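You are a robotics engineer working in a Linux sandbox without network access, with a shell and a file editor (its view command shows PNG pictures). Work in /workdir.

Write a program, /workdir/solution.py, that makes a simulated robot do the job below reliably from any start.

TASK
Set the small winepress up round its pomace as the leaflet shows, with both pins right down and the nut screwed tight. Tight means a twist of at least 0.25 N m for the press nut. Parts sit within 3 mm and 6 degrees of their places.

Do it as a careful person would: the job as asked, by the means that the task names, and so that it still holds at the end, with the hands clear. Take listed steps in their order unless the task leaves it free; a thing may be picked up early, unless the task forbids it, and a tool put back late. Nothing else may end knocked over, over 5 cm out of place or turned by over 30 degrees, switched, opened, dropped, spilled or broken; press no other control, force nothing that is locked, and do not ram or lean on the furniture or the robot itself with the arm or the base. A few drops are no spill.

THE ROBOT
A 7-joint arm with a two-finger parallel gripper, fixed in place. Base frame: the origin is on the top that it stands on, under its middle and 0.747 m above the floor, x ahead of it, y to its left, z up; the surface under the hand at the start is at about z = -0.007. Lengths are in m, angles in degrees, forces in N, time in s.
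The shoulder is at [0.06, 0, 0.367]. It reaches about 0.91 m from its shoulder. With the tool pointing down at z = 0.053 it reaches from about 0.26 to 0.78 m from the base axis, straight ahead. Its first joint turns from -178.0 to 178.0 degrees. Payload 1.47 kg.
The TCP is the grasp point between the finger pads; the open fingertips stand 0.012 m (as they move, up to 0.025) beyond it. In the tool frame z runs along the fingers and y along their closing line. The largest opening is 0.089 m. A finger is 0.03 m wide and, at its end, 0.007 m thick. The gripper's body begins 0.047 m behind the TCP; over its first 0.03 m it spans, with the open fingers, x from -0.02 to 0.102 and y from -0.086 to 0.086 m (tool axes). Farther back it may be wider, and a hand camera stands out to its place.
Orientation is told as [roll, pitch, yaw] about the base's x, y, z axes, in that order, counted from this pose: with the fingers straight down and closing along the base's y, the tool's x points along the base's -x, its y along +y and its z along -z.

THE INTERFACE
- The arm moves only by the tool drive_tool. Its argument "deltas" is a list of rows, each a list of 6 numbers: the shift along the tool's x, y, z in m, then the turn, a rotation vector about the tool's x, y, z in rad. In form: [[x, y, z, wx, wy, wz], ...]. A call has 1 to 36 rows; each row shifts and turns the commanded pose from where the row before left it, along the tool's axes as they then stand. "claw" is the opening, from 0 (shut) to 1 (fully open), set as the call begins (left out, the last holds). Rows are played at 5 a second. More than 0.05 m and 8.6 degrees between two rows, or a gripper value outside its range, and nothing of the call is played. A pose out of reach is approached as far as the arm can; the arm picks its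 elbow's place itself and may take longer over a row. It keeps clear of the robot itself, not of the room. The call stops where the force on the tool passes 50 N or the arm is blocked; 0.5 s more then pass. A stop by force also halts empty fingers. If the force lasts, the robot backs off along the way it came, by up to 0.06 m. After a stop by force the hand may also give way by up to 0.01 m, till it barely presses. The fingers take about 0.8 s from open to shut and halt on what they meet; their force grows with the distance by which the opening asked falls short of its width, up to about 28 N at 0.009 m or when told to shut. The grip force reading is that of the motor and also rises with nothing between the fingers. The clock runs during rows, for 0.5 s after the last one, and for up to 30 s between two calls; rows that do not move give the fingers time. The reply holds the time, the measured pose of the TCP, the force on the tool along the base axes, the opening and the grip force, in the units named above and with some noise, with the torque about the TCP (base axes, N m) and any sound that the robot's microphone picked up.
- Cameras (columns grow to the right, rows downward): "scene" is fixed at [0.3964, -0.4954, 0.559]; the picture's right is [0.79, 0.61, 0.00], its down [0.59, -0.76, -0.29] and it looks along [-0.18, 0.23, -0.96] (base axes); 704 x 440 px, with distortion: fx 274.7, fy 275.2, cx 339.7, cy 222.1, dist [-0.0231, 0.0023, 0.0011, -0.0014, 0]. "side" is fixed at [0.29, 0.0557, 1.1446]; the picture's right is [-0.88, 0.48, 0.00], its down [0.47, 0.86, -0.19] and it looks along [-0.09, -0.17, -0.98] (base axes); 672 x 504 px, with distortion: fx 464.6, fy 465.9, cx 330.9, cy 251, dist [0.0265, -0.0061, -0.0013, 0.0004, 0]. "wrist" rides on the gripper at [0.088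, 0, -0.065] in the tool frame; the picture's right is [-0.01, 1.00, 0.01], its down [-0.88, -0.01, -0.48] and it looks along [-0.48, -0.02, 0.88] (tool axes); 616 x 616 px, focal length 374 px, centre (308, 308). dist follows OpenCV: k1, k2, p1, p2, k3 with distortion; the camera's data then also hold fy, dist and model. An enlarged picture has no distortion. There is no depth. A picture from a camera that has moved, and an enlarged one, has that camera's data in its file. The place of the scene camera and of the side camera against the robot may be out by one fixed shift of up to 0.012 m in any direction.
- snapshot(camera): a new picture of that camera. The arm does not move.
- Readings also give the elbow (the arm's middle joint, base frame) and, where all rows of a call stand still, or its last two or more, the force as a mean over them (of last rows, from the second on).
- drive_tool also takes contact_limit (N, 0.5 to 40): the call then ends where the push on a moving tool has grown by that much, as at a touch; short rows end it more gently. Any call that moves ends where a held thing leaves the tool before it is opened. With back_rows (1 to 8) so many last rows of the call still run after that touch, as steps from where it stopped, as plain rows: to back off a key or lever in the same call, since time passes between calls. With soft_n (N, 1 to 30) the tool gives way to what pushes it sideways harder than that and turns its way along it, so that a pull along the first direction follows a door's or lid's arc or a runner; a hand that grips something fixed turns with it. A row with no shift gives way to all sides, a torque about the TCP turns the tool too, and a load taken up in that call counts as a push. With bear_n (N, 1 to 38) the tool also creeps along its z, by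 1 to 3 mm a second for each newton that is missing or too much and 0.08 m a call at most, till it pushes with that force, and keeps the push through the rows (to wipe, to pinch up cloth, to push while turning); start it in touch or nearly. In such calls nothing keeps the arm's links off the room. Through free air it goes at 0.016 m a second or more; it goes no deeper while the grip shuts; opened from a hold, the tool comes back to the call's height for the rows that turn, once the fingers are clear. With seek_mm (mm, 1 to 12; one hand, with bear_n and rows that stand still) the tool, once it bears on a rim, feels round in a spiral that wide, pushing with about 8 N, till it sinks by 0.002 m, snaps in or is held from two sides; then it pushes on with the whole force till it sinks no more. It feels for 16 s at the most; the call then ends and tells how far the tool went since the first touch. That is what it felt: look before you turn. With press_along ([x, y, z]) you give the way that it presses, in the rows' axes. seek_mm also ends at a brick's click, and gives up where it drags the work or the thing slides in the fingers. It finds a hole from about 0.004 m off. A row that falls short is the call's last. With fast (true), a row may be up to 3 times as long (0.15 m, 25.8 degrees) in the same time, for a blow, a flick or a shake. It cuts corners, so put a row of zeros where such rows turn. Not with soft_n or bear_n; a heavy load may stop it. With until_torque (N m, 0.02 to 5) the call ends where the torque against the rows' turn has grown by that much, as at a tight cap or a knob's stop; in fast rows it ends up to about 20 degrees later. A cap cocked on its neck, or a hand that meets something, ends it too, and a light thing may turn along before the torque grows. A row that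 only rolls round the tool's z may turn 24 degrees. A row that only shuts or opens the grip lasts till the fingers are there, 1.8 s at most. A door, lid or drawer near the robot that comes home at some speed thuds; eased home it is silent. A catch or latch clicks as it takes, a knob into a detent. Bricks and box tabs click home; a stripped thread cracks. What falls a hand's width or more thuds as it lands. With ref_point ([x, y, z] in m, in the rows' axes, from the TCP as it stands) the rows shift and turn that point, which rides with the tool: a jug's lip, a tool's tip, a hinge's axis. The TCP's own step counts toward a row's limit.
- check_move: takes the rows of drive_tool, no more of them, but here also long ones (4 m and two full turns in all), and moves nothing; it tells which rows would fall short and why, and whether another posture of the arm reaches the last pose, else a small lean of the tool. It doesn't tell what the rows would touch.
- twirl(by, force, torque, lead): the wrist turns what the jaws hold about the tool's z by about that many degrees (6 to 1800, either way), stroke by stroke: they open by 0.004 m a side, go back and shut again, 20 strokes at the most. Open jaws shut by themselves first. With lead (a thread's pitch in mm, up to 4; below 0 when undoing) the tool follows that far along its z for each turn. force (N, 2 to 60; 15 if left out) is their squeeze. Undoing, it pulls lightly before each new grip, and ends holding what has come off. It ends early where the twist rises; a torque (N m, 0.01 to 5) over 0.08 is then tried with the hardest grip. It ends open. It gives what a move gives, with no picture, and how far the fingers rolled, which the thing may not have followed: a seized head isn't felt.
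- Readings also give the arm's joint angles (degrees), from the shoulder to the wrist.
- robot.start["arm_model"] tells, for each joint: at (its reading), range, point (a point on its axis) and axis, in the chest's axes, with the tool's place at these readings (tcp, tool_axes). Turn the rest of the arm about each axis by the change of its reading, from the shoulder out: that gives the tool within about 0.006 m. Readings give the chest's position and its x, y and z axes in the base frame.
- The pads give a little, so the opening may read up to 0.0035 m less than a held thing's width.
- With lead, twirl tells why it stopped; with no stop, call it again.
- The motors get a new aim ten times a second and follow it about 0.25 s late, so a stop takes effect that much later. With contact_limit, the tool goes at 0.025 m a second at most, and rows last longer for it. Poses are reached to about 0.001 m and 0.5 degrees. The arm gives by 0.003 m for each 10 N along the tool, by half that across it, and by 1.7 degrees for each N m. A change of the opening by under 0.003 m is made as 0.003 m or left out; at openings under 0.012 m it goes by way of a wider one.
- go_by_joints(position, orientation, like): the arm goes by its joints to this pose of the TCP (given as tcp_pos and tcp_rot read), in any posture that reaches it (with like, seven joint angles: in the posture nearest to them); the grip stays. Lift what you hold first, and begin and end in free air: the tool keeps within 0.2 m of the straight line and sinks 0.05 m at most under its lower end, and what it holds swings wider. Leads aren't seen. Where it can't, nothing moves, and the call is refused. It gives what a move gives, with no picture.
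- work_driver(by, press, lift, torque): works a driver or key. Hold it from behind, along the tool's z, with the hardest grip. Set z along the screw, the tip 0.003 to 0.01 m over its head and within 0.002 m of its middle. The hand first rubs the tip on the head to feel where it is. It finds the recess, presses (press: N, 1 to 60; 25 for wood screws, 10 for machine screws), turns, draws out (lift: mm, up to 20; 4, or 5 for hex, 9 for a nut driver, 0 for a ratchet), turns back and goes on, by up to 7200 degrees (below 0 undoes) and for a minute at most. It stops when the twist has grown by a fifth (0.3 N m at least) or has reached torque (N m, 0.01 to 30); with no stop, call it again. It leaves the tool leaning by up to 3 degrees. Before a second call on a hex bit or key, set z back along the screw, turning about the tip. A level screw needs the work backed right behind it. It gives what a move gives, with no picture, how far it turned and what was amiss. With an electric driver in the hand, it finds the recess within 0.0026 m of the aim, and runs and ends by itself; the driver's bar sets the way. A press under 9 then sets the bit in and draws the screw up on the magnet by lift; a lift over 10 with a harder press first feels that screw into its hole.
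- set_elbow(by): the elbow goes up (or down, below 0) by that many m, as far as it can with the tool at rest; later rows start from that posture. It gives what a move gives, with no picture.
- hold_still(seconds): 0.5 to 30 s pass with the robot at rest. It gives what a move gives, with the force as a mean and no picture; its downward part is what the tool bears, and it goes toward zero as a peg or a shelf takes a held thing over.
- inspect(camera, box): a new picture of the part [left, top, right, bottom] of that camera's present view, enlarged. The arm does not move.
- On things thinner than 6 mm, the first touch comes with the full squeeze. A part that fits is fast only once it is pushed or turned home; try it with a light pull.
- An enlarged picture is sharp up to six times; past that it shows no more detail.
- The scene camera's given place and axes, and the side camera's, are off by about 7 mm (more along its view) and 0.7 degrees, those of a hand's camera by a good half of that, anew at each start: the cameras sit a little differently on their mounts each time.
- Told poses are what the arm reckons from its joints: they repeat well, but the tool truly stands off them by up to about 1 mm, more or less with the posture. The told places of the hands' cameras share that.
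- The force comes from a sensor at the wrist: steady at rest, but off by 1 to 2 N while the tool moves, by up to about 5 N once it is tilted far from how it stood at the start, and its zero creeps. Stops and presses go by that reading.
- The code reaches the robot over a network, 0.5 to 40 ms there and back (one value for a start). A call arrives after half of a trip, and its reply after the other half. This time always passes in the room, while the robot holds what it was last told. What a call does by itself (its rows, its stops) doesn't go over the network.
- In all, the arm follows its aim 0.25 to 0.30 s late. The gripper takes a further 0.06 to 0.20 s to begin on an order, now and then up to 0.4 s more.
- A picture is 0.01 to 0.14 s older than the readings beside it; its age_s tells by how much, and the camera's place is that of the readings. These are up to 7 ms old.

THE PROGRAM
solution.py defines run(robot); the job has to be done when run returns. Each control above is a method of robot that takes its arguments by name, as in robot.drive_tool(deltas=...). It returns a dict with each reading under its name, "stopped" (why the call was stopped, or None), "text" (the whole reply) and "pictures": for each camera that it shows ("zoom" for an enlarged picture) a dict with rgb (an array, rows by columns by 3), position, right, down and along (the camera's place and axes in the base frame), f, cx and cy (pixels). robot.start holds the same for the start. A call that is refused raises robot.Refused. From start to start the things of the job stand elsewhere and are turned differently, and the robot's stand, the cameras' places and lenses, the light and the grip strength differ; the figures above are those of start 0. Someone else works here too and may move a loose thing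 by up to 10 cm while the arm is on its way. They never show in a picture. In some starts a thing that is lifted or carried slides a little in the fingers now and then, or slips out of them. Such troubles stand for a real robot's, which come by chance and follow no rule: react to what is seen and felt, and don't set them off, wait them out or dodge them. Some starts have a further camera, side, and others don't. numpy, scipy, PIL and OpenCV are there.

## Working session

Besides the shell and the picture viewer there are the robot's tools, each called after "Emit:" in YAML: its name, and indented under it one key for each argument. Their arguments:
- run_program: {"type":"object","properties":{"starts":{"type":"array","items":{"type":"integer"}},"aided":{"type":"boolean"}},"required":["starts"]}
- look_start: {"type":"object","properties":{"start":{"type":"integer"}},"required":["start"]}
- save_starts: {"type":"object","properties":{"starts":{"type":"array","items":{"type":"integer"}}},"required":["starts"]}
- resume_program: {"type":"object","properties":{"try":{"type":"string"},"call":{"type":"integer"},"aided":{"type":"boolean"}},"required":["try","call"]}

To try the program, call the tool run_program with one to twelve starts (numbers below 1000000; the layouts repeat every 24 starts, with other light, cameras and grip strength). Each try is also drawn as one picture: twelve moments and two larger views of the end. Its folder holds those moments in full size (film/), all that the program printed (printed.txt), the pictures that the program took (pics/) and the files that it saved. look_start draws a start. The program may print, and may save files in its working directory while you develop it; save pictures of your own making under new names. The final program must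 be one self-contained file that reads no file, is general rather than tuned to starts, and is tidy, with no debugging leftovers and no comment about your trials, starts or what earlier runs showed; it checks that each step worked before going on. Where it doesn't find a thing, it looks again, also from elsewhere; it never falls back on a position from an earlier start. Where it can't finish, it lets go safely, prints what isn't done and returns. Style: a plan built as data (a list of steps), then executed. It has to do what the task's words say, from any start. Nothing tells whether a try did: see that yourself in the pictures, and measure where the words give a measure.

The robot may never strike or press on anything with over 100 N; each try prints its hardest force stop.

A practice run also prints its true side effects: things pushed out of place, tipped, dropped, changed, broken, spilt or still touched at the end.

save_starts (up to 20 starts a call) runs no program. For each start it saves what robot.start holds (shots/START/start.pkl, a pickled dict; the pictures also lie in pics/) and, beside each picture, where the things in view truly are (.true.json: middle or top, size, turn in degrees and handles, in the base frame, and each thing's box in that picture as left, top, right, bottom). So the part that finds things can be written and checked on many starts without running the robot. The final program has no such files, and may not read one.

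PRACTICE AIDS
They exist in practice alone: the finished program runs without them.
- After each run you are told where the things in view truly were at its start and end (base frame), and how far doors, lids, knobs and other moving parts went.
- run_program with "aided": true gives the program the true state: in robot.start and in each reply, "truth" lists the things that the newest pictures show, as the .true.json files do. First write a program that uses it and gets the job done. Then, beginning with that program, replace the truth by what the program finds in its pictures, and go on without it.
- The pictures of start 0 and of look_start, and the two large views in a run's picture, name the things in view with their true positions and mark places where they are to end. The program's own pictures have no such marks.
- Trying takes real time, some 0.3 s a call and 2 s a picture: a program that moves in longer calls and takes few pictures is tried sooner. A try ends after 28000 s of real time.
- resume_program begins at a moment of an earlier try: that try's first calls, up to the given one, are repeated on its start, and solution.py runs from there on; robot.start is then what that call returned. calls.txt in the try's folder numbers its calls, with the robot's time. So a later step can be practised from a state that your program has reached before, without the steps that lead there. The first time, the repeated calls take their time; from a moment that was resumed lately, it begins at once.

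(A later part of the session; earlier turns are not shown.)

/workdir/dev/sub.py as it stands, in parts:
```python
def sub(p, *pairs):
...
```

```bash
cd /workdir && cat src/g_job.py
```

```text
# ---------------------------------------------------------------- looking and handling

class Job:
    """The work in hand: what is known, what the fingers hold, and the moves that every step is made of."""

    def __init__(self, robot):
        self.arm = Arm(robot)
        self.kinematics = self.arm.kinematics
        self.scene = Scene()
        self.planner = Planner(self.kinematics, self.scene)
        self.base = self.scene.lost[0]
        self.held = self.grip = None
        self.tight = False
        self.troubles = Trouble, robot.Refused
        self.circles = itertools.cycle((0.46, 0.36, 0.54))

    @property
    def bare(self):
        """Whether the base bears no part yet."""
        return all(thing.holder is not self.base for thing in self.scene.things)

    # ---- moving about

    def travel(self, goal, opening=None):
        """Brings the tool to a pose in free air, by feel where the way is tight, and keeps wrist and elbow upright."""
        arm = self.arm
        if not self.held and arm.stray[4] > 100 and arm.rise(0.42 - arm.aim[2, 3], 0.04):
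            arm.mend_posture()
        for tools, tight in self.planner.route(arm.aim, goal, round(max(arm.opening, opening or 0)), self.held):
            free = arm.follow(tools, opening, **({"contact_limit": 8} if tight else {}))
            self.check_hold()
            if not free:
                self.planner.shunned.append(goal)
                raise Trouble("the arm did not get there")
            if not tight and arm.stray[2] > 18:
                arm.mend_posture()

    def sweep_to(self, polar):
        kinematics = self.kinematics
        if not self.arm.follow(kinematics.sweep([kinematics.to_polar(self.arm.aim), polar]), rest=1):
            raise Trouble("the arm was stopped")

    # ---- finding things

    def overview(self, distance):
        """Pictures of the whole table from above."""
        arm, views = self.arm, []
        here = self.kinematics.to_polar(arm.aim)[0]
        arm.rise(0.48 - arm.aim[2, 3], 0.045, opening=WIDEST)
        arm.take_posture(self.kinematics.from_polar([here, 0.42, 0.5, 0, -27, 0]))
        for angle in np.linspace(-100, 88, 8)[::1 if here < 0 else -1]:
            self.sweep_to([angle, distance, 0.5, 0, -27, 0])
            views.append(arm.look())
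        return views

    def find_base(self, views):
        """Finds the base and looks at it from four sides; while it is bare, that also tells how the camera sits."""
        arm, scene, base = self.arm, self.scene, self.base
        base.pose = Search(views, REACH_LOW, REACH_HIGH, scene.table, 0.005).likely(base.shape, np.eye(4), 0, 1)[0][1]
        angle, distance = self.kinematics.to_polar(base.pose @ DOWN)[:2]
        self.sweep_to([angle, distance, 0.45, -135, 0, 0])
        close = []
        for spin in (-135, -45, 45, 135):
            self.sweep_to([angle, distance, 0.33, spin, 0, 0])
            close.append(arm.look())

        def refine():
            if self.bare:
                base.pose, arm.mount = calibrate(base.shape, base.pose, views + close)
                scene.table = base.pose[2, 3]
                for view in views + close:
                    view.pose = view.told @ arm.mount

        base.pose = fit(base.shape, base.pose, close, (8, 8, 8, 0.01, 0.01, 0.1), scene.besides(), (18, 14, 10, 6))
        refine()
        x, y = centre = base.pose[:2, 3]
        search = Search(close, centre - 0.145, centre + 0.145, scene.table, 0.002)
        marks = search.likely(Shape(*base_marks()), np.eye(4), 360, 1)[0][1]
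        turned = shift(x, y, scene.table) @ turn("z", yaw_of(marks))
        base.pose = fit(base.shape, turned, close, STANDING, scene.besides())
        refine()
        if likeness(base.shape, base.pose, close, scene.besides()) < 0.65:
            raise Trouble("the press base was not found")
        scene.regain(base)
        return close

    def survey(self):
        """Looks all over the table for the lost things and for free space, each time from elsewhere."""
        scene, views = self.scene, self.overview(next(self.circles))
        close = self.find_base(views) if self.base in scene.lost else []
        search = Search(views + close, REACH_LOW, REACH_HIGH, scene.table, 0.0025)
        for thing in list(scene.lost):
            scene.find(thing, search, close=False)
        if close:
            scene.carve(views + close)

    def look_at(self, thing, views=()):
        """These pictures and two more of the thing's place, from other sides."""
        arm, views = self.arm, list(views)
        for _ in range(2):
            self.travel(self.planner.outlook(thing.middle, arm.aim, views, thing), WIDEST)
            views.append(arm.look())
        return views

    def review(self, *things):
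        """Measures these things and those round and under the first, and finds those that are not where they were."""
        scene, views, middle = self.scene, self.look_at(things[0]), things[0].middle
        for thing in list(scene.things):
            plain = sum(view.share(thing.shape, thing.pose, scene.besides(thing)) for view in views) > 1.3
            beside = norm(thing.middle - middle) < 0.25 and (not thing.holder or self.base in things)
            if thing in things or plain and beside:
                if not scene.measure(thing, views, thing.freedom):
                    scene.lose(thing)
            elif beside and thing.holder and 0.01 < things[0].pose[2, 3] - thing.pose[2, 3] < 0.04:
                scene.measure(thing, views, thing.freedom)
            if self.base in scene.lost:
                raise Trouble("the press base is not where it was")
        near = [thing for thing in scene.lost if norm((thing.middle - middle)[:2]) < 0.25]
        if near:
            views = self.look_at(near[0], views)
        for thing in near:
            centre = thing.middle[:2]
            scene.find(thing, Search(views, centre - 0.27, centre + 0.27, scene.table, 0.0025), close=True)
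        if any(thing in scene.lost for thing in things):
            self.planner.shunned += [view.tool for view in views]

    def seek(self, thing):
        """Looks for a lost thing where it was last, then all over the table, then closely at the likeliest spot."""
        last = thing.pose
        for look in (lambda: self.review(thing), self.survey, lambda: self.review(thing)):
            look()
            if thing not in self.scene.lost:
                return
        thing.pose = last
        raise Trouble(f"a {thing.kind.name} was not found")

    # ---- measuring

    @property
    def hold(self):
        """The grip as the held thing now sits in the fingers."""
        return replace(self.grip, tool=inverse(self.held.local), lifts=True)

    def check_room(self, way):
        """Makes sure that the hand still fits along a way, if the held thing has moved in the fingers."""
        distance, angle = apart(self.hold.tool, self.grip.tool)
        if distance > 4 * MM or angle > 5:
            cloud = self.scene.cloud(self.held)
            if self.planner.effort(self.hold, way, cloud, cKDTree(cloud)) == np.inf:
                raise Trouble(f"the {self.held.kind.name} has slid too far in the fingers")

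    def check_hold(self):
        if self.held and abs(self.arm.opening - self.grip.width + 1) > 4.5:
            raise Trouble(f"the fingers do not hold the {self.held.kind.name}")

    def base_stays(self, view, thing):
        """Whether a picture of a thing leaves the base where it was; with the thing over it, the base is measured."""
        base, others = self.base, self.scene.besides(self.base)
        seen = len(view.edges(base.shape, base.pose, others))
        if seen > 60 and norm((thing.middle - base.middle)[:2]) < 0.13:
            return self.scene.measure(base, [view], (0.5, 0.5, 0.1, 0.01, 0.01, 0.1), reaches=(5, 3, 2, 1.5))
        return seen < 100 or likeness(base.shape, base.pose, [view], others) > 0.1

    def sight(self):
        """Measures the held thing and the base in one picture, as far as it shows them; False if the base is gone."""
        self.check_hold()
        scene, thing, view = self.scene, self.held, self.arm.look()
        pinch = self.arm.pose @ self.grip.anchor
        seen, facing = (len(view.edges(thing.shape, thing.pose, others)) for others in (scene.besides(thing), ()))
        if seen > 0.6 * facing and (thing.kind is not PIN or scene.gaps(thing.pose[None, :3, 3], thing) > 12 * MM):
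            if not scene.track(thing, view, pinch):
                raise Trouble(f"the {thing.kind.name} is not in the fingers as it was")
            if thing.kind is PIN and self.grip.shows_point:
                thing.pose = pinpoint(thing.pose, self.arm.zoom(view, apply(thing.pose, [0, 0, 0.012])), pinch)
        return self.base_stays(view, thing)

    def at(self, seat, x=0.0, y=0.0, z=0.0, yaw=0.0):
        """The pose that lies off a seat by so many millimetres along its axes."""
        return self.base.pose @ seat @ shift(x * MM, y * MM, z * MM) @ turn("z", yaw)

    def offset(self, seat):
        """How far the held thing is off a seat (mm)."""
        return (inverse(self.at(seat)) @ self.held.pose)[:3, 3] / MM

    def turned_to(self, thing, seat):
        """The seat, turned as the thing allows so that it comes nearest to how the thing lies."""
        if thing.kind.symmetry and thing.kind is not NUT:
            return seat @ min(thing.kind.turns, key=lambda spin: apart(thing.pose, self.at(seat @ spin))[1])
        return seat @ turn("z", yaw_of(inverse(self.at(seat)) @ thing.pose))

    def misfit(self, thing, seat):
        """How far (mm) a thing is off a seat, sideways and in height; a degree counts as 0.6 mm sideways."""
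        place = self.at(self.turned_to(thing, seat))
        points = np.vstack([np.zeros(3), thing.shape.middle, thing.shape.cloud])
        misses = (apply(thing.pose, points) - apply(place, points)) / MM
        return (max(*norm(misses[:2, :2]), 0.6 * apart(thing.pose, place)[1]),
                max(misses[:, 2].max(), -misses[:, 2].min() / 2))

    def seat_near(self, thing, aside, above):
        """The seat that a thing is off by no more than this (mm), if there is one."""
        near = (seat for seat in SEATS[thing.kind] if np.less(self.misfit(thing, seat), (aside, above)).all())
        return next(near, None)

    # ---- taking and putting

    def grasp(self, move):
        """Brings the open hand to a thing, looks at it once more and shuts the fingers on it."""
        arm, thing, grip = self.arm, move.thing, move.grip
        thing.pose = thing.pose @ move.take
        self.travel(thing.pose @ grip.tool @ shift(z=-HOVER), grip.opening)
        self.planner.shunned.append(arm.aim)
        view = arm.look()
        if not self.scene.measure(thing, [view], np.minimum(thing.freedom, STANDING)):
            raise Trouble(f"the {thing.kind.name} is not where it was")
        if self.bare and not self.base_stays(view, thing):
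            raise Trouble("the press base is not where it was")
        arm.line(thing.pose @ grip.tool @ shift(z=-0.04), rest=1)
        arm.trim()
        if not arm.line(thing.pose @ grip.tool, 4 * MM, contact_limit=4):
            arm.line(arm.aim @ shift(z=-0.04))
            raise Trouble("the fingers met something")
        arm.set_fingers(0)
        self.held, self.grip = thing, replace(grip, tool=move.put @ grip.tool)
        thing.pose, thing.seat = thing.pose @ inverse(move.put), None
        thing.give_to(arm)
        self.check_hold()
        self.planner.shunned.pop()

    def lift(self):
        """Raises the held thing till it is clear of all that stands round it; a leaning pin is drawn endwise."""
        self.check_hold()
        body, cloud = apply(self.held.pose, self.held.shape.cloud), self.scene.cloud(self.held)
        near = cloud[cKDTree(body[:, :2]).query(cloud[:, :2], distance_upper_bound=6 * MM)[0] < 1]
        rise = max(near[:, 2].max(initial=-1) - body[:, 2].min(), 0) + 0.02
        way = self.held.pose[:3, 2] if self.held.kind is PIN and 5 < tilt_of(self.held.pose) < 20 else np.eye(3)[2]
        if not self.carry(shift(*rise * way) @ self.arm.aim @ self.held.local, 5 * MM, contact_limit=12):
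            raise Trouble(f"the {self.held.kind.name} is caught")

    def carry(self, pose, step=0.045, **options):
        """Moves the held thing straight to a pose; True if nothing stopped it."""
        free = self.arm.line(pose @ inverse(self.held.local), step, **options)
        self.check_hold()
        return free

    def poise(self, pose, within=0.45):
        """Brings the held thing to a pose close by, within so many millimetres."""
        for _ in range(3):
            distance, angle = apart(self.held.pose, pose)
            if distance < within * MM and angle < 0.8:
                break
            self.arm.trim(self.held.local)
            self.carry(pose, rest=3, contact_limit=6)

    def lower(self, seat, gap, slope=(0, 0)):
        """Lowers the held thing to within gap (mm) of a seat; where it meets a rim, it feels round for the way on.

        slope is how far the way leads aside of the seat for each millimetre of height.
        A pin that is through the upper lugs feels round by swinging in them, and not so far as to leave the lower ones.
        """
        height, tries, way = max(self.offset(seat)[2] - 1.2, 0), 0, np.array([*slope, 1])
        feelers = apply(turn("z", bearing((inverse(self.at(seat)) @ self.arm.aim)[:, 1])), FEELERS) * MM
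        over_lugs = self.held.kind is PIN and height * MM > LUGS[2, 3]
        for _ in FEELERS:
            x, y, _ = feelers[tries]
            feeler, lever = shift(x, y), LUGS[2, 3] - height * MM
            if over_lugs and lever > 0.03:
                if np.hypot(x, y) > 3 * MM:
                    break
                feeler = LUGS @ from_twist([0, 0, 0, y / lever, -x / lever, 0]) @ inverse(LUGS)
            self.poise(self.at(seat @ feeler, *(height + 1.2) * way))
            self.carry(self.at(seat @ feeler, *-6 * way), 1.5 * MM, contact_limit=3)
            sunk = height - self.offset(seat)[2]
            height -= sunk
            if height < gap:
                return
            self.sight()
            tries = 0 if sunk > 4 and tries else tries + 1
        raise Stuck(f"the {self.held.kind.name} does not go right down")

    def let_go(self, holder=None):
        arm = self.arm
        self.held.give_to(holder)
        self.held = None
        arm.set_fingers(max(self.grip.opening, arm.opening + 8))
        arm.line(arm.aim @ shift(z=-HOVER), 0.012)

    def park(self, way):
        """Sets the held thing down off the press."""
        self.travel(way[0] @ inverse(self.held.local))
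        with suppress(Trouble):
            self.sight()
        self.carry(way[1], 4 * MM, contact_limit=4)
        if tilt_of(way[-1]) < 1:
            self.lower(inverse(self.base.pose) @ way[-1], 15)
        else:
            self.set_down()
        self.let_go()

    def set_down(self):
        """Lowers the held thing where it is, till it touches."""
        fall = apply(self.held.pose, self.held.shape.cloud)[:, 2].min() - self.scene.table + 0.01
        self.arm.rise(-fall, 2 * MM, contact_limit=3)

    def aside(self, thing, grips):
        """A move that sets a thing down on a free spot, as nearly upright as the hand can."""
        kind = thing.kind
        for tilt in (0, 30, 50, 70):
            tilts = [turn("y", tilt) @ turn("z", side) for side in range(0, max(kind.symmetry, 1) if tilt else 1, 90)]
            goals = self.planner.stops(thing, tilts)
            move = goals and self.planner.choose(thing, grips, goals)
            if move:
                return move
        return None

    def free_hand(self):
        """Sets down what the hand still holds, where it is if there is no better place; it has to be found anew."""
        arm, thing = self.arm, self.held
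        if thing and self.seat_near(thing, 12, 14) is None:
            with suppress(*self.troubles):
                self.lift()
                move = self.aside(thing, [self.hold])
                if move:
                    thing.pose = thing.pose @ inverse(move.put)
                    self.park(move.way)
        if self.held and arm.opening > 3:
            self.set_down()
            self.let_go()
        if thing:
            self.held = None
            self.scene.lose(thing)

    # ---- the steps

    def free_seats(self, step):
        return [seat for seat in step.seats if all(thing.seat is not seat for thing in self.scene.things)]

    def plan(self, step, thing):
        """The next move that brings a thing toward a free seat, and that seat if it gets there."""
        kind, planner, move = thing.kind, self.planner, None
        seat = self.seat_near(thing, step.way[step.entry][1] + 12, step.way[step.entry][2] + 5)
        seats = self.free_seats(step)
        if any(seat is free for free in seats):
            move = planner.slide(thing, step.grips, [(self.at(self.turned_to(thing, seat)), 0.0)])
            if move:
                return move, seat
        seats = [(seat, yaw) for seat in seats for yaw in step.yaws]
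        goals = [[self.at(seat @ turn("z", yaw), *offset) for offset in step.way] for seat, yaw in seats]
        if not self.scene.roofed(thing):
            move = planner.choose(thing, step.grips, goals)
            if not move or move.cost > 2.2 * HANDLING:
                move = planner.choose(thing, kind.grips, goals, planner.stops(thing, kind.rests), step.grips)
            if move:
                return move, next((seat for (seat, _), way in zip(seats, goals) if way is move.way), None)
            move = self.aside(thing, kind.grips)
        move = move or planner.slide(thing, kind.grips, planner.lanes(thing))
        if not move:
            raise Trouble(f"the hand cannot get at the {kind.name}")
        move.cost = 9 * HANDLING
        return move, None

    def deliver(self, step, seat):
        """Brings the held thing along the step's way and puts it in; if it is stopped, it backs out and starts anew."""
        for _ in range(3):
            passed = []
            try:
                for offset in step.way[:step.entry + 1]:
                    free = self.carry(self.at(seat, *offset), 4 * MM, contact_limit=3)
                    if not self.sight():
                        raise Trouble("the press base is not where it was")
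                    self.check_room([self.at(seat, *ahead) for ahead in step.way[len(passed):]])
                    if not free and norm(self.offset(seat) - offset) > 2:
                        raise Stuck
                    self.poise(self.at(seat, *offset), 1.0)
                    passed.append(offset)
                return step.action(self, seat)
            except Stuck:
                for offset in reversed(passed):
                    self.carry(self.at(seat, *offset), contact_limit=10)
        raise Trouble(f"the {step.kind.name} does not go into its place")

    def nudge(self, step, seat, seen):
        """Moves the held thing by just as much as it was seen to be off its seat; a half may need no sliding in."""
        self.held.pose = seen
        action = set_in if step.action is slide_in and self.misfit(self.held, seat)[0] < 4 else step.action
        action(self, seat)

    def take_off(self, thing):
        """Sets a part aside again, so that the one under it can be set right."""
        move = not self.tight and self.aside(thing, thing.kind.grips)
        if not move:
            raise Trouble(f"the {thing.kind.name} cannot be taken off")
        self.grasp(move)
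        self.lift()
        self.park(move.way)

    def advance(self, step):
        """Moves one part of a step: to its seat if that can be done with one grip."""
        scene = self.scene
        for thing in [thing for kind in step.under for thing in scene.all_of(kind) if thing.seat is not None]:
            self.take_off(thing)
        for thing in [thing for thing in scene.lost if thing.kind is step.kind]:
            self.seek(thing)
        loose = [thing for thing in scene.all_of(step.kind) if thing.seat is None]
        move, seat = min((self.plan(step, thing) for thing in loose), key=lambda plan: plan[0].cost)
        thing, before = move.thing, {thing: thing.middle for thing in scene.things}
        self.review(thing)
        if thing in scene.lost or any(norm(other.middle - before[other]) > 4 * MM for other in before):
            return
        seen = thing.pose
        self.grasp(move)
        if move.lifts:
            self.lift()
            if not self.sight() and self.bare:
                self.set_down()
                self.let_go()
                raise Trouble("the press base is not where it was")
        if seat is None and move.lifts:
            self.park(move.way)
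        elif seat is None:
            self.carry(shift(z=MM) @ move.way[-1], contact_limit=6)
            self.let_go()
        elif move.lifts:
            self.travel(move.way[0] @ inverse(thing.local))
            self.deliver(step, self.turned_to(thing, seat))
        else:
            self.nudge(step, self.turned_to(thing, seat), seen)
        if seat is not None:
            thing.nudges = 0 if move.lifts else thing.nudges + 1
            self.inspect(thing)

    def inspect(self, *things):
        """Looks at the press and notes which parts sit in their places; covered ones are seen less exactly."""
        self.review(*things, self.base)
        for step in PLAN[::-1]:
            covered = any(thing.seat is not None and thing.kind in step.under for thing in self.scene.things)
            least = 5.0 if self.tight else 3.5 * covered
            for thing in self.scene.all_of(step.kind):
                thing.seat = self.seat_near(thing, max(step.slack + 0.5 * thing.nudges, least), 4)
                if thing.kind is NUT and not self.tight:
                    thing.seat = None
                if thing.seat is not None:
                    thing.give_to(self.base)
                    thing.local[2, 3] = thing.seat[2, 3]

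    def recover(self):
        """Empties the hand and finds out how the press stands."""
        self.free_hand()
        if self.base in self.scene.lost:
            self.survey()
        self.inspect()


# ---------------------------------------------------------------- putting parts in

# The shifts (mm) by which a part feels round for its way down.
FEELERS = [(x, y, 0) for x, y in [(0, 0), (0, 1.2), (0, -1.2), (1, 0), (-1, 0), (0, 2.6), (0, -2.6), (0, 4.2),
                                  (0, -4.2), (1.5, 1.5), (-1.5, -1.5), (1.5, -1.5), (-1.5, 1.5), (0, 0)]]
FORK, CATCH = 70, 57.0
PITCH = 2.0  # of the spindle's thread (mm)
TWIST = 0.45  # to which the nut is tightened (N m)


def set_in(job, seat, slope=(0, 0)):
    """Sets the held part down in its seat."""
    job.lower(seat, 5, slope)
    job.held.pose = job.at(seat, *job.offset(seat)[:2] / 2)
    job.let_go(job.base)


def thread_in(job, seat):
    """Leads the held pin through the upper lugs, where these are seen, and on down; then looks where its point went."""
    scene, pin, view, lugs = job.scene, job.held, job.arm.look(), []
    for half in scene.all_of(HALF):
        scene.measure(half, [view], half.freedom)
        ends = apply(inverse(job.at(seat)) @ half.pose, box([SOCKET_X, -SOCKET_X], [-0.5], [TOP_LUG]) * MM)
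        lugs.append(min(ends, key=norm))
    x, y, z = np.mean(lugs, axis=0)
    set_in(job, seat, (x / z, y / z))
    views, others = job.look_at(pin), scene.besides(pin)
    poses = [fit(pin.shape, pose, views, (1, 1, 0.5, 1, 1, 0.1), others, (5, 3, 2, 1.5), pose @ LUGS)
             for pose in scene.in_press(PIN) if apart(pose, pin.pose)[0] < 0.04]
    likeliest = max(poses, key=lambda pose: likeness(pin.shape, pose, views, others) - tilt_of(pose) / 200)
    if tilt_of(likeliest) > 6:
        pin.pose = likeliest


def slide_in(job, seat):
    """Slides the held half home on the tray's floor, so that its lugs pass those of its mate."""
    job.set_down()
    job.carry(job.at(seat, z=job.offset(seat)[2] - 0.4), 3 * MM, contact_limit=6)
    job.sight()
    job.poise(job.at(seat, z=job.offset(seat)[2] / 2 + 0.5), 0.5)
    job.set_down()
    job.let_go(job.base)


def tighten(arm, unloaded):
    """Turns on by small steps till the twist at rest is ample; False if it does not get so."""
    for _ in range(24):
        arm.follow([arm.aim @ turn("z", 1.5)], rest=3)
        if arm.twist - unloaded > TWIST:
            return True
    return False


def screw_on(job, seat):
    """Sets the held nut on the spindle and turns it down by its handle, half a turn at a time.

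    The fingers stand FORK millimetres open; they meet the handle's two arms at CATCH degrees from its line.
    """
    arm, nut = job.arm, job.held
    if job.offset(seat)[2] > 13:
        job.lower(seat, 13)
    job.let_go(job.base)
    angle, distance = job.kinematics.to_polar(job.base.pose @ DOWN)[:2]

    def fork(height, spin):
        return np.array([angle, distance, nut.pose[2, 3] + (height + fingertip(FORK)) * MM, spin, 0, 0])

    arm.set_fingers(FORK)
    for _ in range(20):
        if not job.scene.measure(nut, [arm.look()], (0.4, 0.4, 1, 0.3, 0.3, 5)):
            raise Trouble("the nut is not on the spindle as it was")
        first = (yaw_of(nut.pose) - angle - CATCH + 70) % 180 - 70
        job.sweep_to(fork(38, first + 12))
        if not arm.line(job.kinematics.from_polar(fork(10, first + 12)), contact_limit=5, rest=2):
            arm.rise(0.03)
            raise Trouble("the fingers met something")
        unloaded = arm.twist
        stroke = [job.kinematics.from_polar(fork(10, spin)) for spin in np.arange(first + 6, -96, -6)]
        job.tight = not arm.follow(stroke, until_torque=0.15) and tighten(arm, unloaded)
        last = job.kinematics.to_polar(arm.pose)[3]
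        nut.pose = nut.pose @ shift(z=(last - first) / 360 * PITCH * MM) @ turn("z", last - first)
        arm.follow([job.kinematics.from_polar(fork(height, last + 7)) for height in (10, 10, 24, 38)])
        if job.tight:
            return
    raise Trouble("the nut does not get tight")


# ---------------------------------------------------------------- the plan

@dataclass(eq=False)
class Step:
    """A step of the leaflet.

    seats are the places of its parts in the base's axes. A part comes to a seat by a way of offsets (mm)
    in the seat's axes, turned by one of the yaws; from the entry-th offset on, the action puts it in.
    It then has to be seen within slack (mm) of the seat, which is wider for parts that a hole centres.
    under names the parts that later keep it from being moved, the uppermost first.
    """
    name: str
    kind: Kind
    grips: list
    seats: list
    way: list
    entry: int
    action: object = set_in
    slack: float = 1.8
    yaws: tuple = (0,)
    under: tuple = ()


def places(count, x, z):
    return [turn("z", 180 * side) @ shift(x * MM, 0, z * MM) for side in range(count)]


PLAN = [
    Step("cage halves", HALF, HALF.grips, places(2, 0, TRAY_FLOOR),
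         [(0, 50, 68), (0, 22, 62), (0, 22, 3), (0, 11, 0), (0, 0, 0)], 2, slide_in, under=(PIN,)),
    Step("pins", PIN, [grip for grip in PIN.grips if grip.shows_point], places(2, SOCKET_X, 48),
         [(0, 0, 152), (0, 0, 130), (0, 0, 101), (0, 0, 40), (0, 0, 0)], 2, thread_in, slack=6.0),
    Step("boards", BOARD, BOARD.grips, places(2, 0, 120),
         [(0, 15, 65), (0, 0.5, 45), (0, 0, 20), (0, 0, 0)], 1, under=(PLATE, BLOCK)),
    Step("blocks", BLOCK, BLOCK.grips, places(2, BLOCK_X, 136),
         [(10, 0, 55), (0, 0, 35), (0, 0, 5), (0, 0, 0)], 2, under=(PLATE,)),
    Step("plate", PLATE, PLATE.grips, places(1, 0, 170),
         [(0, 0, 75), (0, 0, 53), (0, 0, 0)], 1, slack=3.5),
    Step("nut", NUT, NUT.grips, places(1, 0, 198),
         [(0, 0, 46), (0, 0, 24), (0, 0, 10)], 1, screw_on, slack=3.5, yaws=tuple(range(0, 180, 30))),
]
SEATS = {step.kind: step.seats for step in PLAN}
PATIENCE = 12  # how many rounds may pass without one more part in its place


def run(robot):
    """Works on the first step that has a free seat till none is left; after trouble it first takes stock."""
    job = Job(robot)
    settled, rounds = False, Counter()
    while rounds[(left := sum(len(job.free_seats(step)) for step in PLAN))] < PATIENCE:
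        rounds[left] += 1
        try:
            if not settled:
                job.recover()
            step = next((step for step in PLAN if job.free_seats(step)), None)
            if step is None:
                print("The press is set up and its nut is tight.")
                return
            job.advance(step)
            settled = True
        except job.troubles as trouble:
            print("Looking again:", trouble)
            settled = False
    with suppress(*job.troubles):
        job.free_hand()
        job.arm.rise(0.05)
    print("Not done:", ", ".join(step.name for step in PLAN if job.free_seats(step)) or "the last look")
```

```bash
cd /workdir && cat src/f_plan.py && cat dev/build.sh && cat dev/judge.py
```

```text
# ---------------------------------------------------------------- choosing grips and routes

HOVER = 0.06  # how far the open hand stands back from a thing, before and after holding it
HANDLING = 15.0  # the cost of taking a thing up and setting it down once


def cheapest(options, rough, extra):
    """The option for which the rough and the extra cost add up to least, and that sum."""
    best, least = None, np.inf
    for option in sorted(options, key=rough):
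        if rough(option) >= least:
            break
        cost = rough(option) + extra(option)
        if cost < least:
            best, least = option, cost
    return best, least


def shortest(graph, source, targets):
    """The nodes on the cheapest path to one of the targets, and its cost."""
    totals, before = dijkstra(graph, directed=False, indices=source, return_predecessors=True)
    path = [min(targets, key=totals.item)]
    while before[path[0]] >= 0:
        path.insert(0, before[path[0]])
    return path, totals[path[-1]]


def crowding(tree, points, margin):
    """A cost for each row of points that grows as they come within the margin of the tree's points."""
    nearness = (1 - np.minimum(tree.query(points, distance_upper_bound=margin)[0] / margin, 1)) ** 2
    return 10 * nearness.max(-1) + 40 * nearness.mean(-1)


def tightness(tool, opening, cloud):
    """A cost for how near the hand comes to the points; endless where it would touch them."""
    local = apply(inverse(tool), cloud)
    local = local[((local > [-0.085, -0.115, -0.275]) & (local < [0.14, 0.115, 0.035])).all(1)]
    hulls, cost = hand_hulls(opening), 0.0
    for part, least, ample in ((hulls[:2] + hulls[5:7], 1.0, 4.0), (hulls[2:5] + hulls[7:], 3.5, 18.0)):
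        gap = hull_distance(part, local).min(initial=1.0) / MM
        cost += np.inf if gap < least else 3 * (max(ample - gap, 0) / (ample - least)) ** 2
    return cost


class Hazard:
    """A grid of costs that grow steeply toward the known things and the unknown space."""
    CELL, MARGIN = 0.01, 0.04

    def __init__(self, scene, held):
        self.corner = np.r_[REACH_LOW, scene.table]
        self.size = np.r_[(REACH_HIGH - REACH_LOW) / self.CELL, 66].astype(int)
        self.costs = 0
        for points, weight in ((scene.cloud(held), 2.0), (scene.unknown.data, 1.5)):
            free = np.ones(self.size, bool)
            free[self.cells(points)] = False
            gaps = np.clip(distance_transform_edt(free, self.CELL), 0.005, self.MARGIN)
            self.costs = self.costs + weight * ((self.MARGIN / gaps) ** 3 - 1)
        self.built_on = self.costs[..., :25].max(2) > 10

    def cells(self, points):
        cells = ((points - self.corner) / self.CELL + 0.5).astype(np.int32)
        return tuple(np.clip(cells[..., axis], 0, self.size[axis] - 1) for axis in range(3))

    def of(self, bodies):
        """A cost for each row of points, which also keeps them off the table."""
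        costs = self.costs[self.cells(bodies)]
        return costs.max(-1) + 4 * costs.mean(-1) + 1e4 * np.maximum(self.corner[2] + 0.015 - bodies[..., 2].min(-1), 0)

    def of_fall(self, loads):
        """A cost for how far each load would fall, and for what it would fall on."""
        heights = np.maximum(loads[..., 2].min(-1) - self.corner[2], 0)
        return (4 * (1 - np.exp(-heights / 0.08)) + 8 * heights) * (1 + self.built_on[self.cells(loads)[:2]].mean(-1))


def descent(pose):
    return [shift(z=height) @ pose for height in (0.05, 0.02, 0.0)]


@dataclass(eq=False)
class Move:
    """A thing is taken with a grip and brought along a way; take and put are the turns by which it is counted."""
    thing: Thing
    grip: Grip
    take: np.ndarray
    put: np.ndarray
    way: list
    cost: float
    lifts: bool = True


class Planner:
    """Chooses grips, free spots, places to look from and routes, each by the least cost."""

    def __init__(self, kinematics, scene):
        self.kinematics, self.scene = kinematics, scene
        self.shunned = []

    def strain(self, tools, known):
        """A cost for the arm's posture at each tool pose, and for poses that failed before; endless out of reach."""
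        joints, reached, pivots = self.kinematics.solve(tools)
        low, high = np.degrees(self.kinematics.limits)
        spare = np.minimum(joints - low, high - joints)
        shares = np.linspace(0, 1, 8)[:, None, None]
        links = np.concatenate([pivots[:, a] + shares * (pivots[:, b] - pivots[:, a]) for a, b in ((3, 5), (5, 6))])
        links = links.transpose(1, 0, 2)
        cost = 3 * (np.maximum(1 - spare / [20, 20, 20, 5, 20, 20, 25], 0) ** 2).sum(1)
        cost += np.minimum(joints[:, 1] / 15 + 1.3, 0) ** 2 + np.clip(joints[:, 5] / 10 - 2, -3, 0) ** 2
        cost += np.minimum(norm(pivots[:, 5, :2] - pivots[:, 0, :2]) / 0.05 - 4, 0) ** 2
        cost += 5 * crowding(known, links, 0.1) + 3 * crowding(self.scene.unknown, links, 0.09)
        cost += 500 * np.maximum(self.scene.table + 0.07 - links[..., 2].min(1), 0)
        for tool in self.shunned:
            cost += 20 * np.exp(-(((tools - tool) / [0.6, 0.6, 0.6, 0.04]) ** 2).sum((1, 2)))
        return np.where(reached, cost, np.inf)

    def effort(self, grip, way, cloud, known):
        """A cost for moving a thing along a way with a grip, and for drawing the open hand back from its end."""
        tools = [pose @ grip.tool for pose in way[::-1]]
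        tools += [tools[0] @ shift(z=-back) for back in (0.02, HOVER)]
        if min(apply(tool, hand_corners(grip.opening))[:, 2].min() for tool in tools) < self.scene.table + 1.5 * MM:
            return np.inf
        tight = 0.0
        for tool in tools:
            tight = max(tight, tightness(tool, grip.opening, cloud))
            if tight == np.inf:
                return tight
        hands = np.array([apply(tool, hand_cloud(grip.opening)) for tool in tools])
        return tight + 3 * crowding(self.scene.unknown, hands, 0.03).max() + self.strain(tools, known).max()

    def choose(self, thing, grips, goals, stops=(), last_grips=None):
        """The first of the cheapest moves that bring a thing along one of the goals, if need be by way of stops.

        Goals and stops are ways: lists of the thing's poses that end where it is set down.
        """
        cloud, spins, grips = self.scene.cloud(thing), thing.kind.turns, [grip for grip in grips if grip.lifts]
        known, ways = cKDTree(cloud), [descent(thing.pose), *goals, *stops]
        ends = np.array([[way[-1] @ spin for spin in spins] for way in ways])
        tools = np.array([ends @ grip.tool for grip in grips])
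        usable = np.array([(poses[..., 2, :3] @ hand_corners(grip.opening).T).min(-1) + poses[..., 2, 3]
                           for grip, poses in zip(grips, tools)]) > self.scene.table
        usable[[grip not in (last_grips or grips) for grip in grips], 1:1 + len(goals)] = False
        costs, checked = np.full(usable.shape, np.inf), set()
        if usable.any():
            costs[usable] = self.strain(tools[usable], known)
        handling = np.array([[(HANDLING + grip.cost) / 2] for grip in grips])
        graph = np.zeros((len(ways) + len(grips),) * 2)
        while True:
            graph[len(ways):, :len(ways)] = np.nan_to_num(costs.min(2) + handling, posinf=0)
            path, total = shortest(csr_matrix(graph), 0, range(1, 1 + len(goals)))
            if total == np.inf:
                return None
            pairs = [(max(pair) - len(ways), min(pair)) for pair in zip(path, path[1:])]
            holds = [(grip, way, costs[grip, way].argmin()) for grip, way in pairs]
            if checked.issuperset(holds):
                (grip, _, take), (_, way, put) = holds[:2]
                return Move(thing, grips[grip], spins[take], spins[put], ways[way], total)
            for grip, way, spin in set(holds) - checked:
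                costs[grip, way, spin] = self.effort(grips[grip], np.array(ways[way]) @ spins[spin], cloud, known)
            checked.update(holds)

    def slide(self, thing, grips, goals):
        """The cheapest move that slides a thing straight to one of the goals, each a pose and its cost."""
        cloud, spins = self.scene.cloud(thing), thing.kind.turns
        known = cKDTree(cloud)
        holds = list(itertools.product(grips, range(len(spins))))
        strains = dict(zip(holds, self.strain([thing.pose @ spins[spin] @ grip.tool for grip, spin in holds], known)))

        @lru_cache(maxsize=None)
        def taking(grip, spin):
            return self.effort(grip, [thing.pose @ spins[spin]], cloud, known)

        def rough(option):
            (grip, spin), (_, cost) = option
            return grip.cost + strains[grip, spin] + cost

        def extra(option):
            (grip, spin), (goal, _) = option
            way = [pose @ spins[spin] for pose in between(thing.pose, goal, 0.02)]
            return taking(grip, spin) + (self.effort(grip, way, cloud, known) if taking(grip, spin) < np.inf else 0)

        best, cost = cheapest(itertools.product(holds, goals), rough, extra)
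        if best is None:
            return None
        (grip, spin), (goal, _) = best
        return Move(thing, grip, spins[spin], spins[spin], [goal], cost, lifts=False)

    def lanes(self, thing):
        """Poses to which a thing can slide, each with a cost for how cramped or far it lies there."""
        scene, body, goals = self.scene, apply(thing.pose, thing.shape.cloud), []
        round_it = cKDTree(np.vstack([scene.cloud(thing), scene.unknown.data]))
        least = min(round_it.query(body)[0].min() - MM, 0.008)
        for angle, length in itertools.product(range(0, 360, 20), (0.04, 0.07, 0.11)):
            way = apply(turn("z", angle), [length, 0, 0])
            gaps = [round_it.query(body + share * way)[0].min() for share in np.linspace(0.1, 1, 8)]
            if min(gaps) > least and gaps[-1] > 0.008:
                distance = norm((thing.middle + way - self.kinematics.shoulder)[:2])
                cost = 100 * (max(abs(distance - 0.48) - 0.16, 0) - min(gaps[-1], 0.06))
                goals.append((shift(*way) @ thing.pose, cost + 20 * scene.under_stand(body + way)))
        return goals

    def stops(self, thing, tilts, count=2):
        """Ways to set a thing down on free parts of the table, at these tilts; a pin stands only in its block."""
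        scene, ways = self.scene, []
        if thing.kind is PIN:
            tilts = PIN.rests[1:]
            ways = [[shift(z=height) @ hole for height in (0.06, 0.038, 0.0)] for hole in scene.pin_holes()]
        spots = np.array([self.kinematics.from_polar([angle, distance, scene.table, 0, 0, 0])[:3, 3]
                          for angle in range(-100, 91, 5) for distance in np.arange(0.3, 0.66, 0.025)])
        taken = cKDTree(np.vstack([scene.cloud(thing), scene.unknown.data])[:, :2])
        room = taken.query(spots[:, :2])[0] - thing.shape.radius
        costs = np.where(room > 0.01, norm(spots - thing.middle) - 6 * np.minimum(room, 0.07), np.inf)
        for _ in range(count):
            spot = spots[costs.argmin()]
            if costs.min() < np.inf:
                ways += [descent(shift(*spot) @ turn("z", yaw) @ thing.shape.laid(tilt))
                         for tilt in tilts for yaw in range(0, 360, 45)]
            costs[norm(spots - spot) < 0.15] = np.inf
        return ways

    def outlook(self, point, start, views, *left_out):
        """A tool pose from which the camera sees a point, from another side than in these pictures."""
        known, polar = cKDTree(self.scene.cloud(*left_out)), self.kinematics.to_polar(shift(*point) @ DOWN)
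        sights = [shift(*-(CAMERA + distance * np.array([-0.34, 0, 0.94]))) for distance in (0.3, 0.36, 0.46)]
        tools = np.array([self.kinematics.from_polar([*polar[:3], *angles]) @ sight for sight in sights
                          for angles in itertools.product(range(-120, 121, 60), range(-50, 11, 15), (-15, 0, 15))])
        rays = np.array([apply(tool, CAMERA) for tool in tools]) - point
        hands = np.array([apply(tool, hand_cloud(int(WIDEST))) for tool in tools])
        costs = self.strain(tools, known) + 8 * (1 - unit(rays)[:, 2]) + 6 * norm(rays)
        costs += [apart(start, tool)[1] / 90 + 9 * (tool[2, 3] < 0.22) for tool in tools]
        lines = point + np.linspace(0.2, 1, 12)[:, None] * rays[:, None]
        for tree in (known, self.scene.unknown):
            costs += 3 * crowding(tree, hands, 0.06) + crowding(tree, lines, 0.03) / 4
        for view in views:
            costs += 6 * np.maximum(1 - norm(unit(rays) - unit(view.eye - point)) / 0.45, 0)
        return tools[costs.argmin()]

    def route(self, start, goal, opening, held=None):
        """Legs that keep the hand clear of things and its load low: each has its tool poses and whether it is tight."""
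        kinematics, known = self.kinematics, cKDTree(self.scene.cloud(held))
        load = apply(held.local, held.shape.coarse) if held else np.empty((0, 3))
        body, ends = np.vstack([load, hand_cloud(opening)]), [kinematics.to_polar(start), kinematics.to_polar(goal)]

        def room(tools):
            points = np.array([apply(tool, body) for tool in tools])
            gaps = [tree.query(points, distance_upper_bound=0.05)[0] for tree in (known, self.scene.unknown)]
            return np.min([*gaps, 2 * (points[..., 2] - self.scene.table)], axis=(0, 2))

        tools = kinematics.sweep(ends)
        if held or room([start, *tools]).min() < 0.04 or self.strain(tools, known).max() > 3:
            stations = self.detour(*ends, body, len(load), known, Hazard(self.scene, held))
            tools = kinematics.sweep(stations, 0.025 if held else 0.035)
        tight = room([start, *tools]) < 0.014
        swing = np.cumsum(abs(np.diff(kinematics.solve([start, *tools])[0][:, 0])) + 1)
        legs = itertools.groupby(zip(tools, tight[:-1] | tight[1:], swing // 33), lambda row: row[1:])
        return [([row[0] for row in rows], tight) for (tight, _), rows in legs]

    def detour(self, a, b, body, loaded, known, hazard):
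        """The cheapest polar stations from a to b, on a grid of progress, distance and height."""
        def marks(column, others):
            others = others[np.minimum(abs(others - a[column]), abs(others - b[column])) > 0.012]
            return np.unique(np.r_[a[column], b[column], others])

        shares = np.linspace(0, 1, len(self.kinematics.sweep([a, np.r_[b[0], a[1:3], b[3:]]], 0.03)) + 1)
        distances = marks(1, np.arange(0.22, max(a[1], b[1], 0.66), 0.03))
        heights = marks(2, np.arange(min(a[2], b[2]), max(a[2], b[2], 0.46), 0.03))
        stations = np.tile((a + np.outer(shares, b - a))[:, None, None], (1, len(distances), len(heights), 1))
        stations[..., 1], stations[..., 2] = distances[:, None], heights
        tools, costs = np.zeros((*stations.shape[:3], 4, 4)), np.ones(stations.shape[:3])
        for layer, poses, cost in zip(stations, tools, costs):
            poses[:] = self.kinematics.from_polar(layer[0, 0] * [1, 0, 0, 1, 1, 1])
            poses[..., :3, 3] += layer[..., 1:3] @ turn("z", layer[0, 0, 0])[:3, ::2].T
            points = body @ poses[0, 0, :3, :3].T + poses[..., None, :3, 3]
            cost += hazard.of(points) + (hazard.of_fall(points[..., :loaded, :]) if loaded else 0)
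        first, second = cKDTree(np.argwhere(costs)).query_pairs(1.8, output_type="ndarray").T
        places = (tools * [0.07, 0.07, 0.07, 1]).reshape(-1, 16)
        lengths = norm(places[first] - places[second])
        ends = [0, len(shares) - 1], distances.searchsorted([a[1], b[1]]), heights.searchsorted([a[2], b[2]])
        source, target = np.ravel_multi_index(ends, costs.shape)
        checked = np.zeros(costs.shape, bool)
        while True:
            weights = lengths * (costs.flat[first] + costs.flat[second]) + 1e-9
            path, _ = shortest(csr_matrix((weights, (first, second)), (costs.size,) * 2), source, [target])
            near = np.isin(np.arange(costs.size), path).reshape(costs.shape)
            if checked[near].all():
                break
            fresh = binary_dilation(near, iterations=2) & ~checked
            costs[fresh] += np.minimum(self.strain(tools[fresh], known) ** 2, 1e4)
            checked |= fresh
        stations = stations.reshape(-1, 6)[path]
        return [a, *(stations[1:] + stations[:-1]) / 2, b]
#!/bin/bash
# build.sh [extra dev files...]
cd /workdir; cat src/*.py "$@" > solution.py; python3 -m py_compile solution.py && rm -rf __pycache__
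import sys, numpy as np
# each line: start, then x y z yaw (mm, deg) of base, half, half, pin, pin, board, block, board, block, plate, nut
W=[(0,32,-9)]*2+[(85,0,-2)]*2+[(0,29.5,33.4),(28,0,44)]*2+[(0,0,75),(0,0,104)]
for l in sys.stdin:
    s,*v=l.replace(';',' ').split(); v=np.array(v,float).reshape(11,4); a=np.radians(v[0,3]); R=np.array([[np.cos(a),-np.sin(a),0],[np.sin(a),np.cos(a),0],[0,0,1]])
    p=(v[1:,:3]-v[0,:3])@R+[0,12.5,0]; p[:,:2]=abs(p[:,:2]); e=np.linalg.norm(p-W,axis=1); y=abs((v[[1,2,5,6,7,8],3]-v[0,3]+90)%180-90)
    print(s,e.round(1),'worst',e.max().round(1),'mm',y.max(),'deg')
```

```bash
cd /workdir && grep -n "def lose" -A8 src/d_find.py; grep -n "give_to" src/d_find.py src/b_models.py src/c_view.py; python3 - <<'E'
exec(open('/workdir/dev/sub.py').read())
sub('src/g_job.py', "covered = any(thing.seat is not None and thing.kind in step.under for thing in self.scene.things)", "covered = any(thing.holder is self.base and thing.kind in step.under for thing in self.scene.things)")
E
dev/build.sh; awk 'length>120' solution.py | wc -l; wc -l solution.py; grep -n -i "truth\|pickle\|open(\|imwrite\|np.save\|trace" solution.py; grep -n "print(" solution.py; cp solution.py dev/final_035.py
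```

```text
147:    def lose(self, thing):
148-        thing.give_to(None)
149-        thing.seat = None
150-        self.things.remove(thing)
151-        self.lost = sorted([*self.lost, thing], key=lambda thing: KINDS.index(thing.kind))
152-
153-    def regain(self, thing):
154-        self.lost.remove(thing)
155-        self.things = sorted([*self.things, thing], key=lambda thing: KINDS.index(thing.kind))
src/d_find.py:107:    def give_to(self, holder):
src/d_find.py:148:        thing.give_to(None)
0
2148 solution.py
2138:                print("The press is set up and its nut is tight.")
2143:            print("Looking again:", trouble)
2148:    print("Not done:", ", ".join(step.name for step in PLAN if job.free_seats(step)) or "the last look")
```

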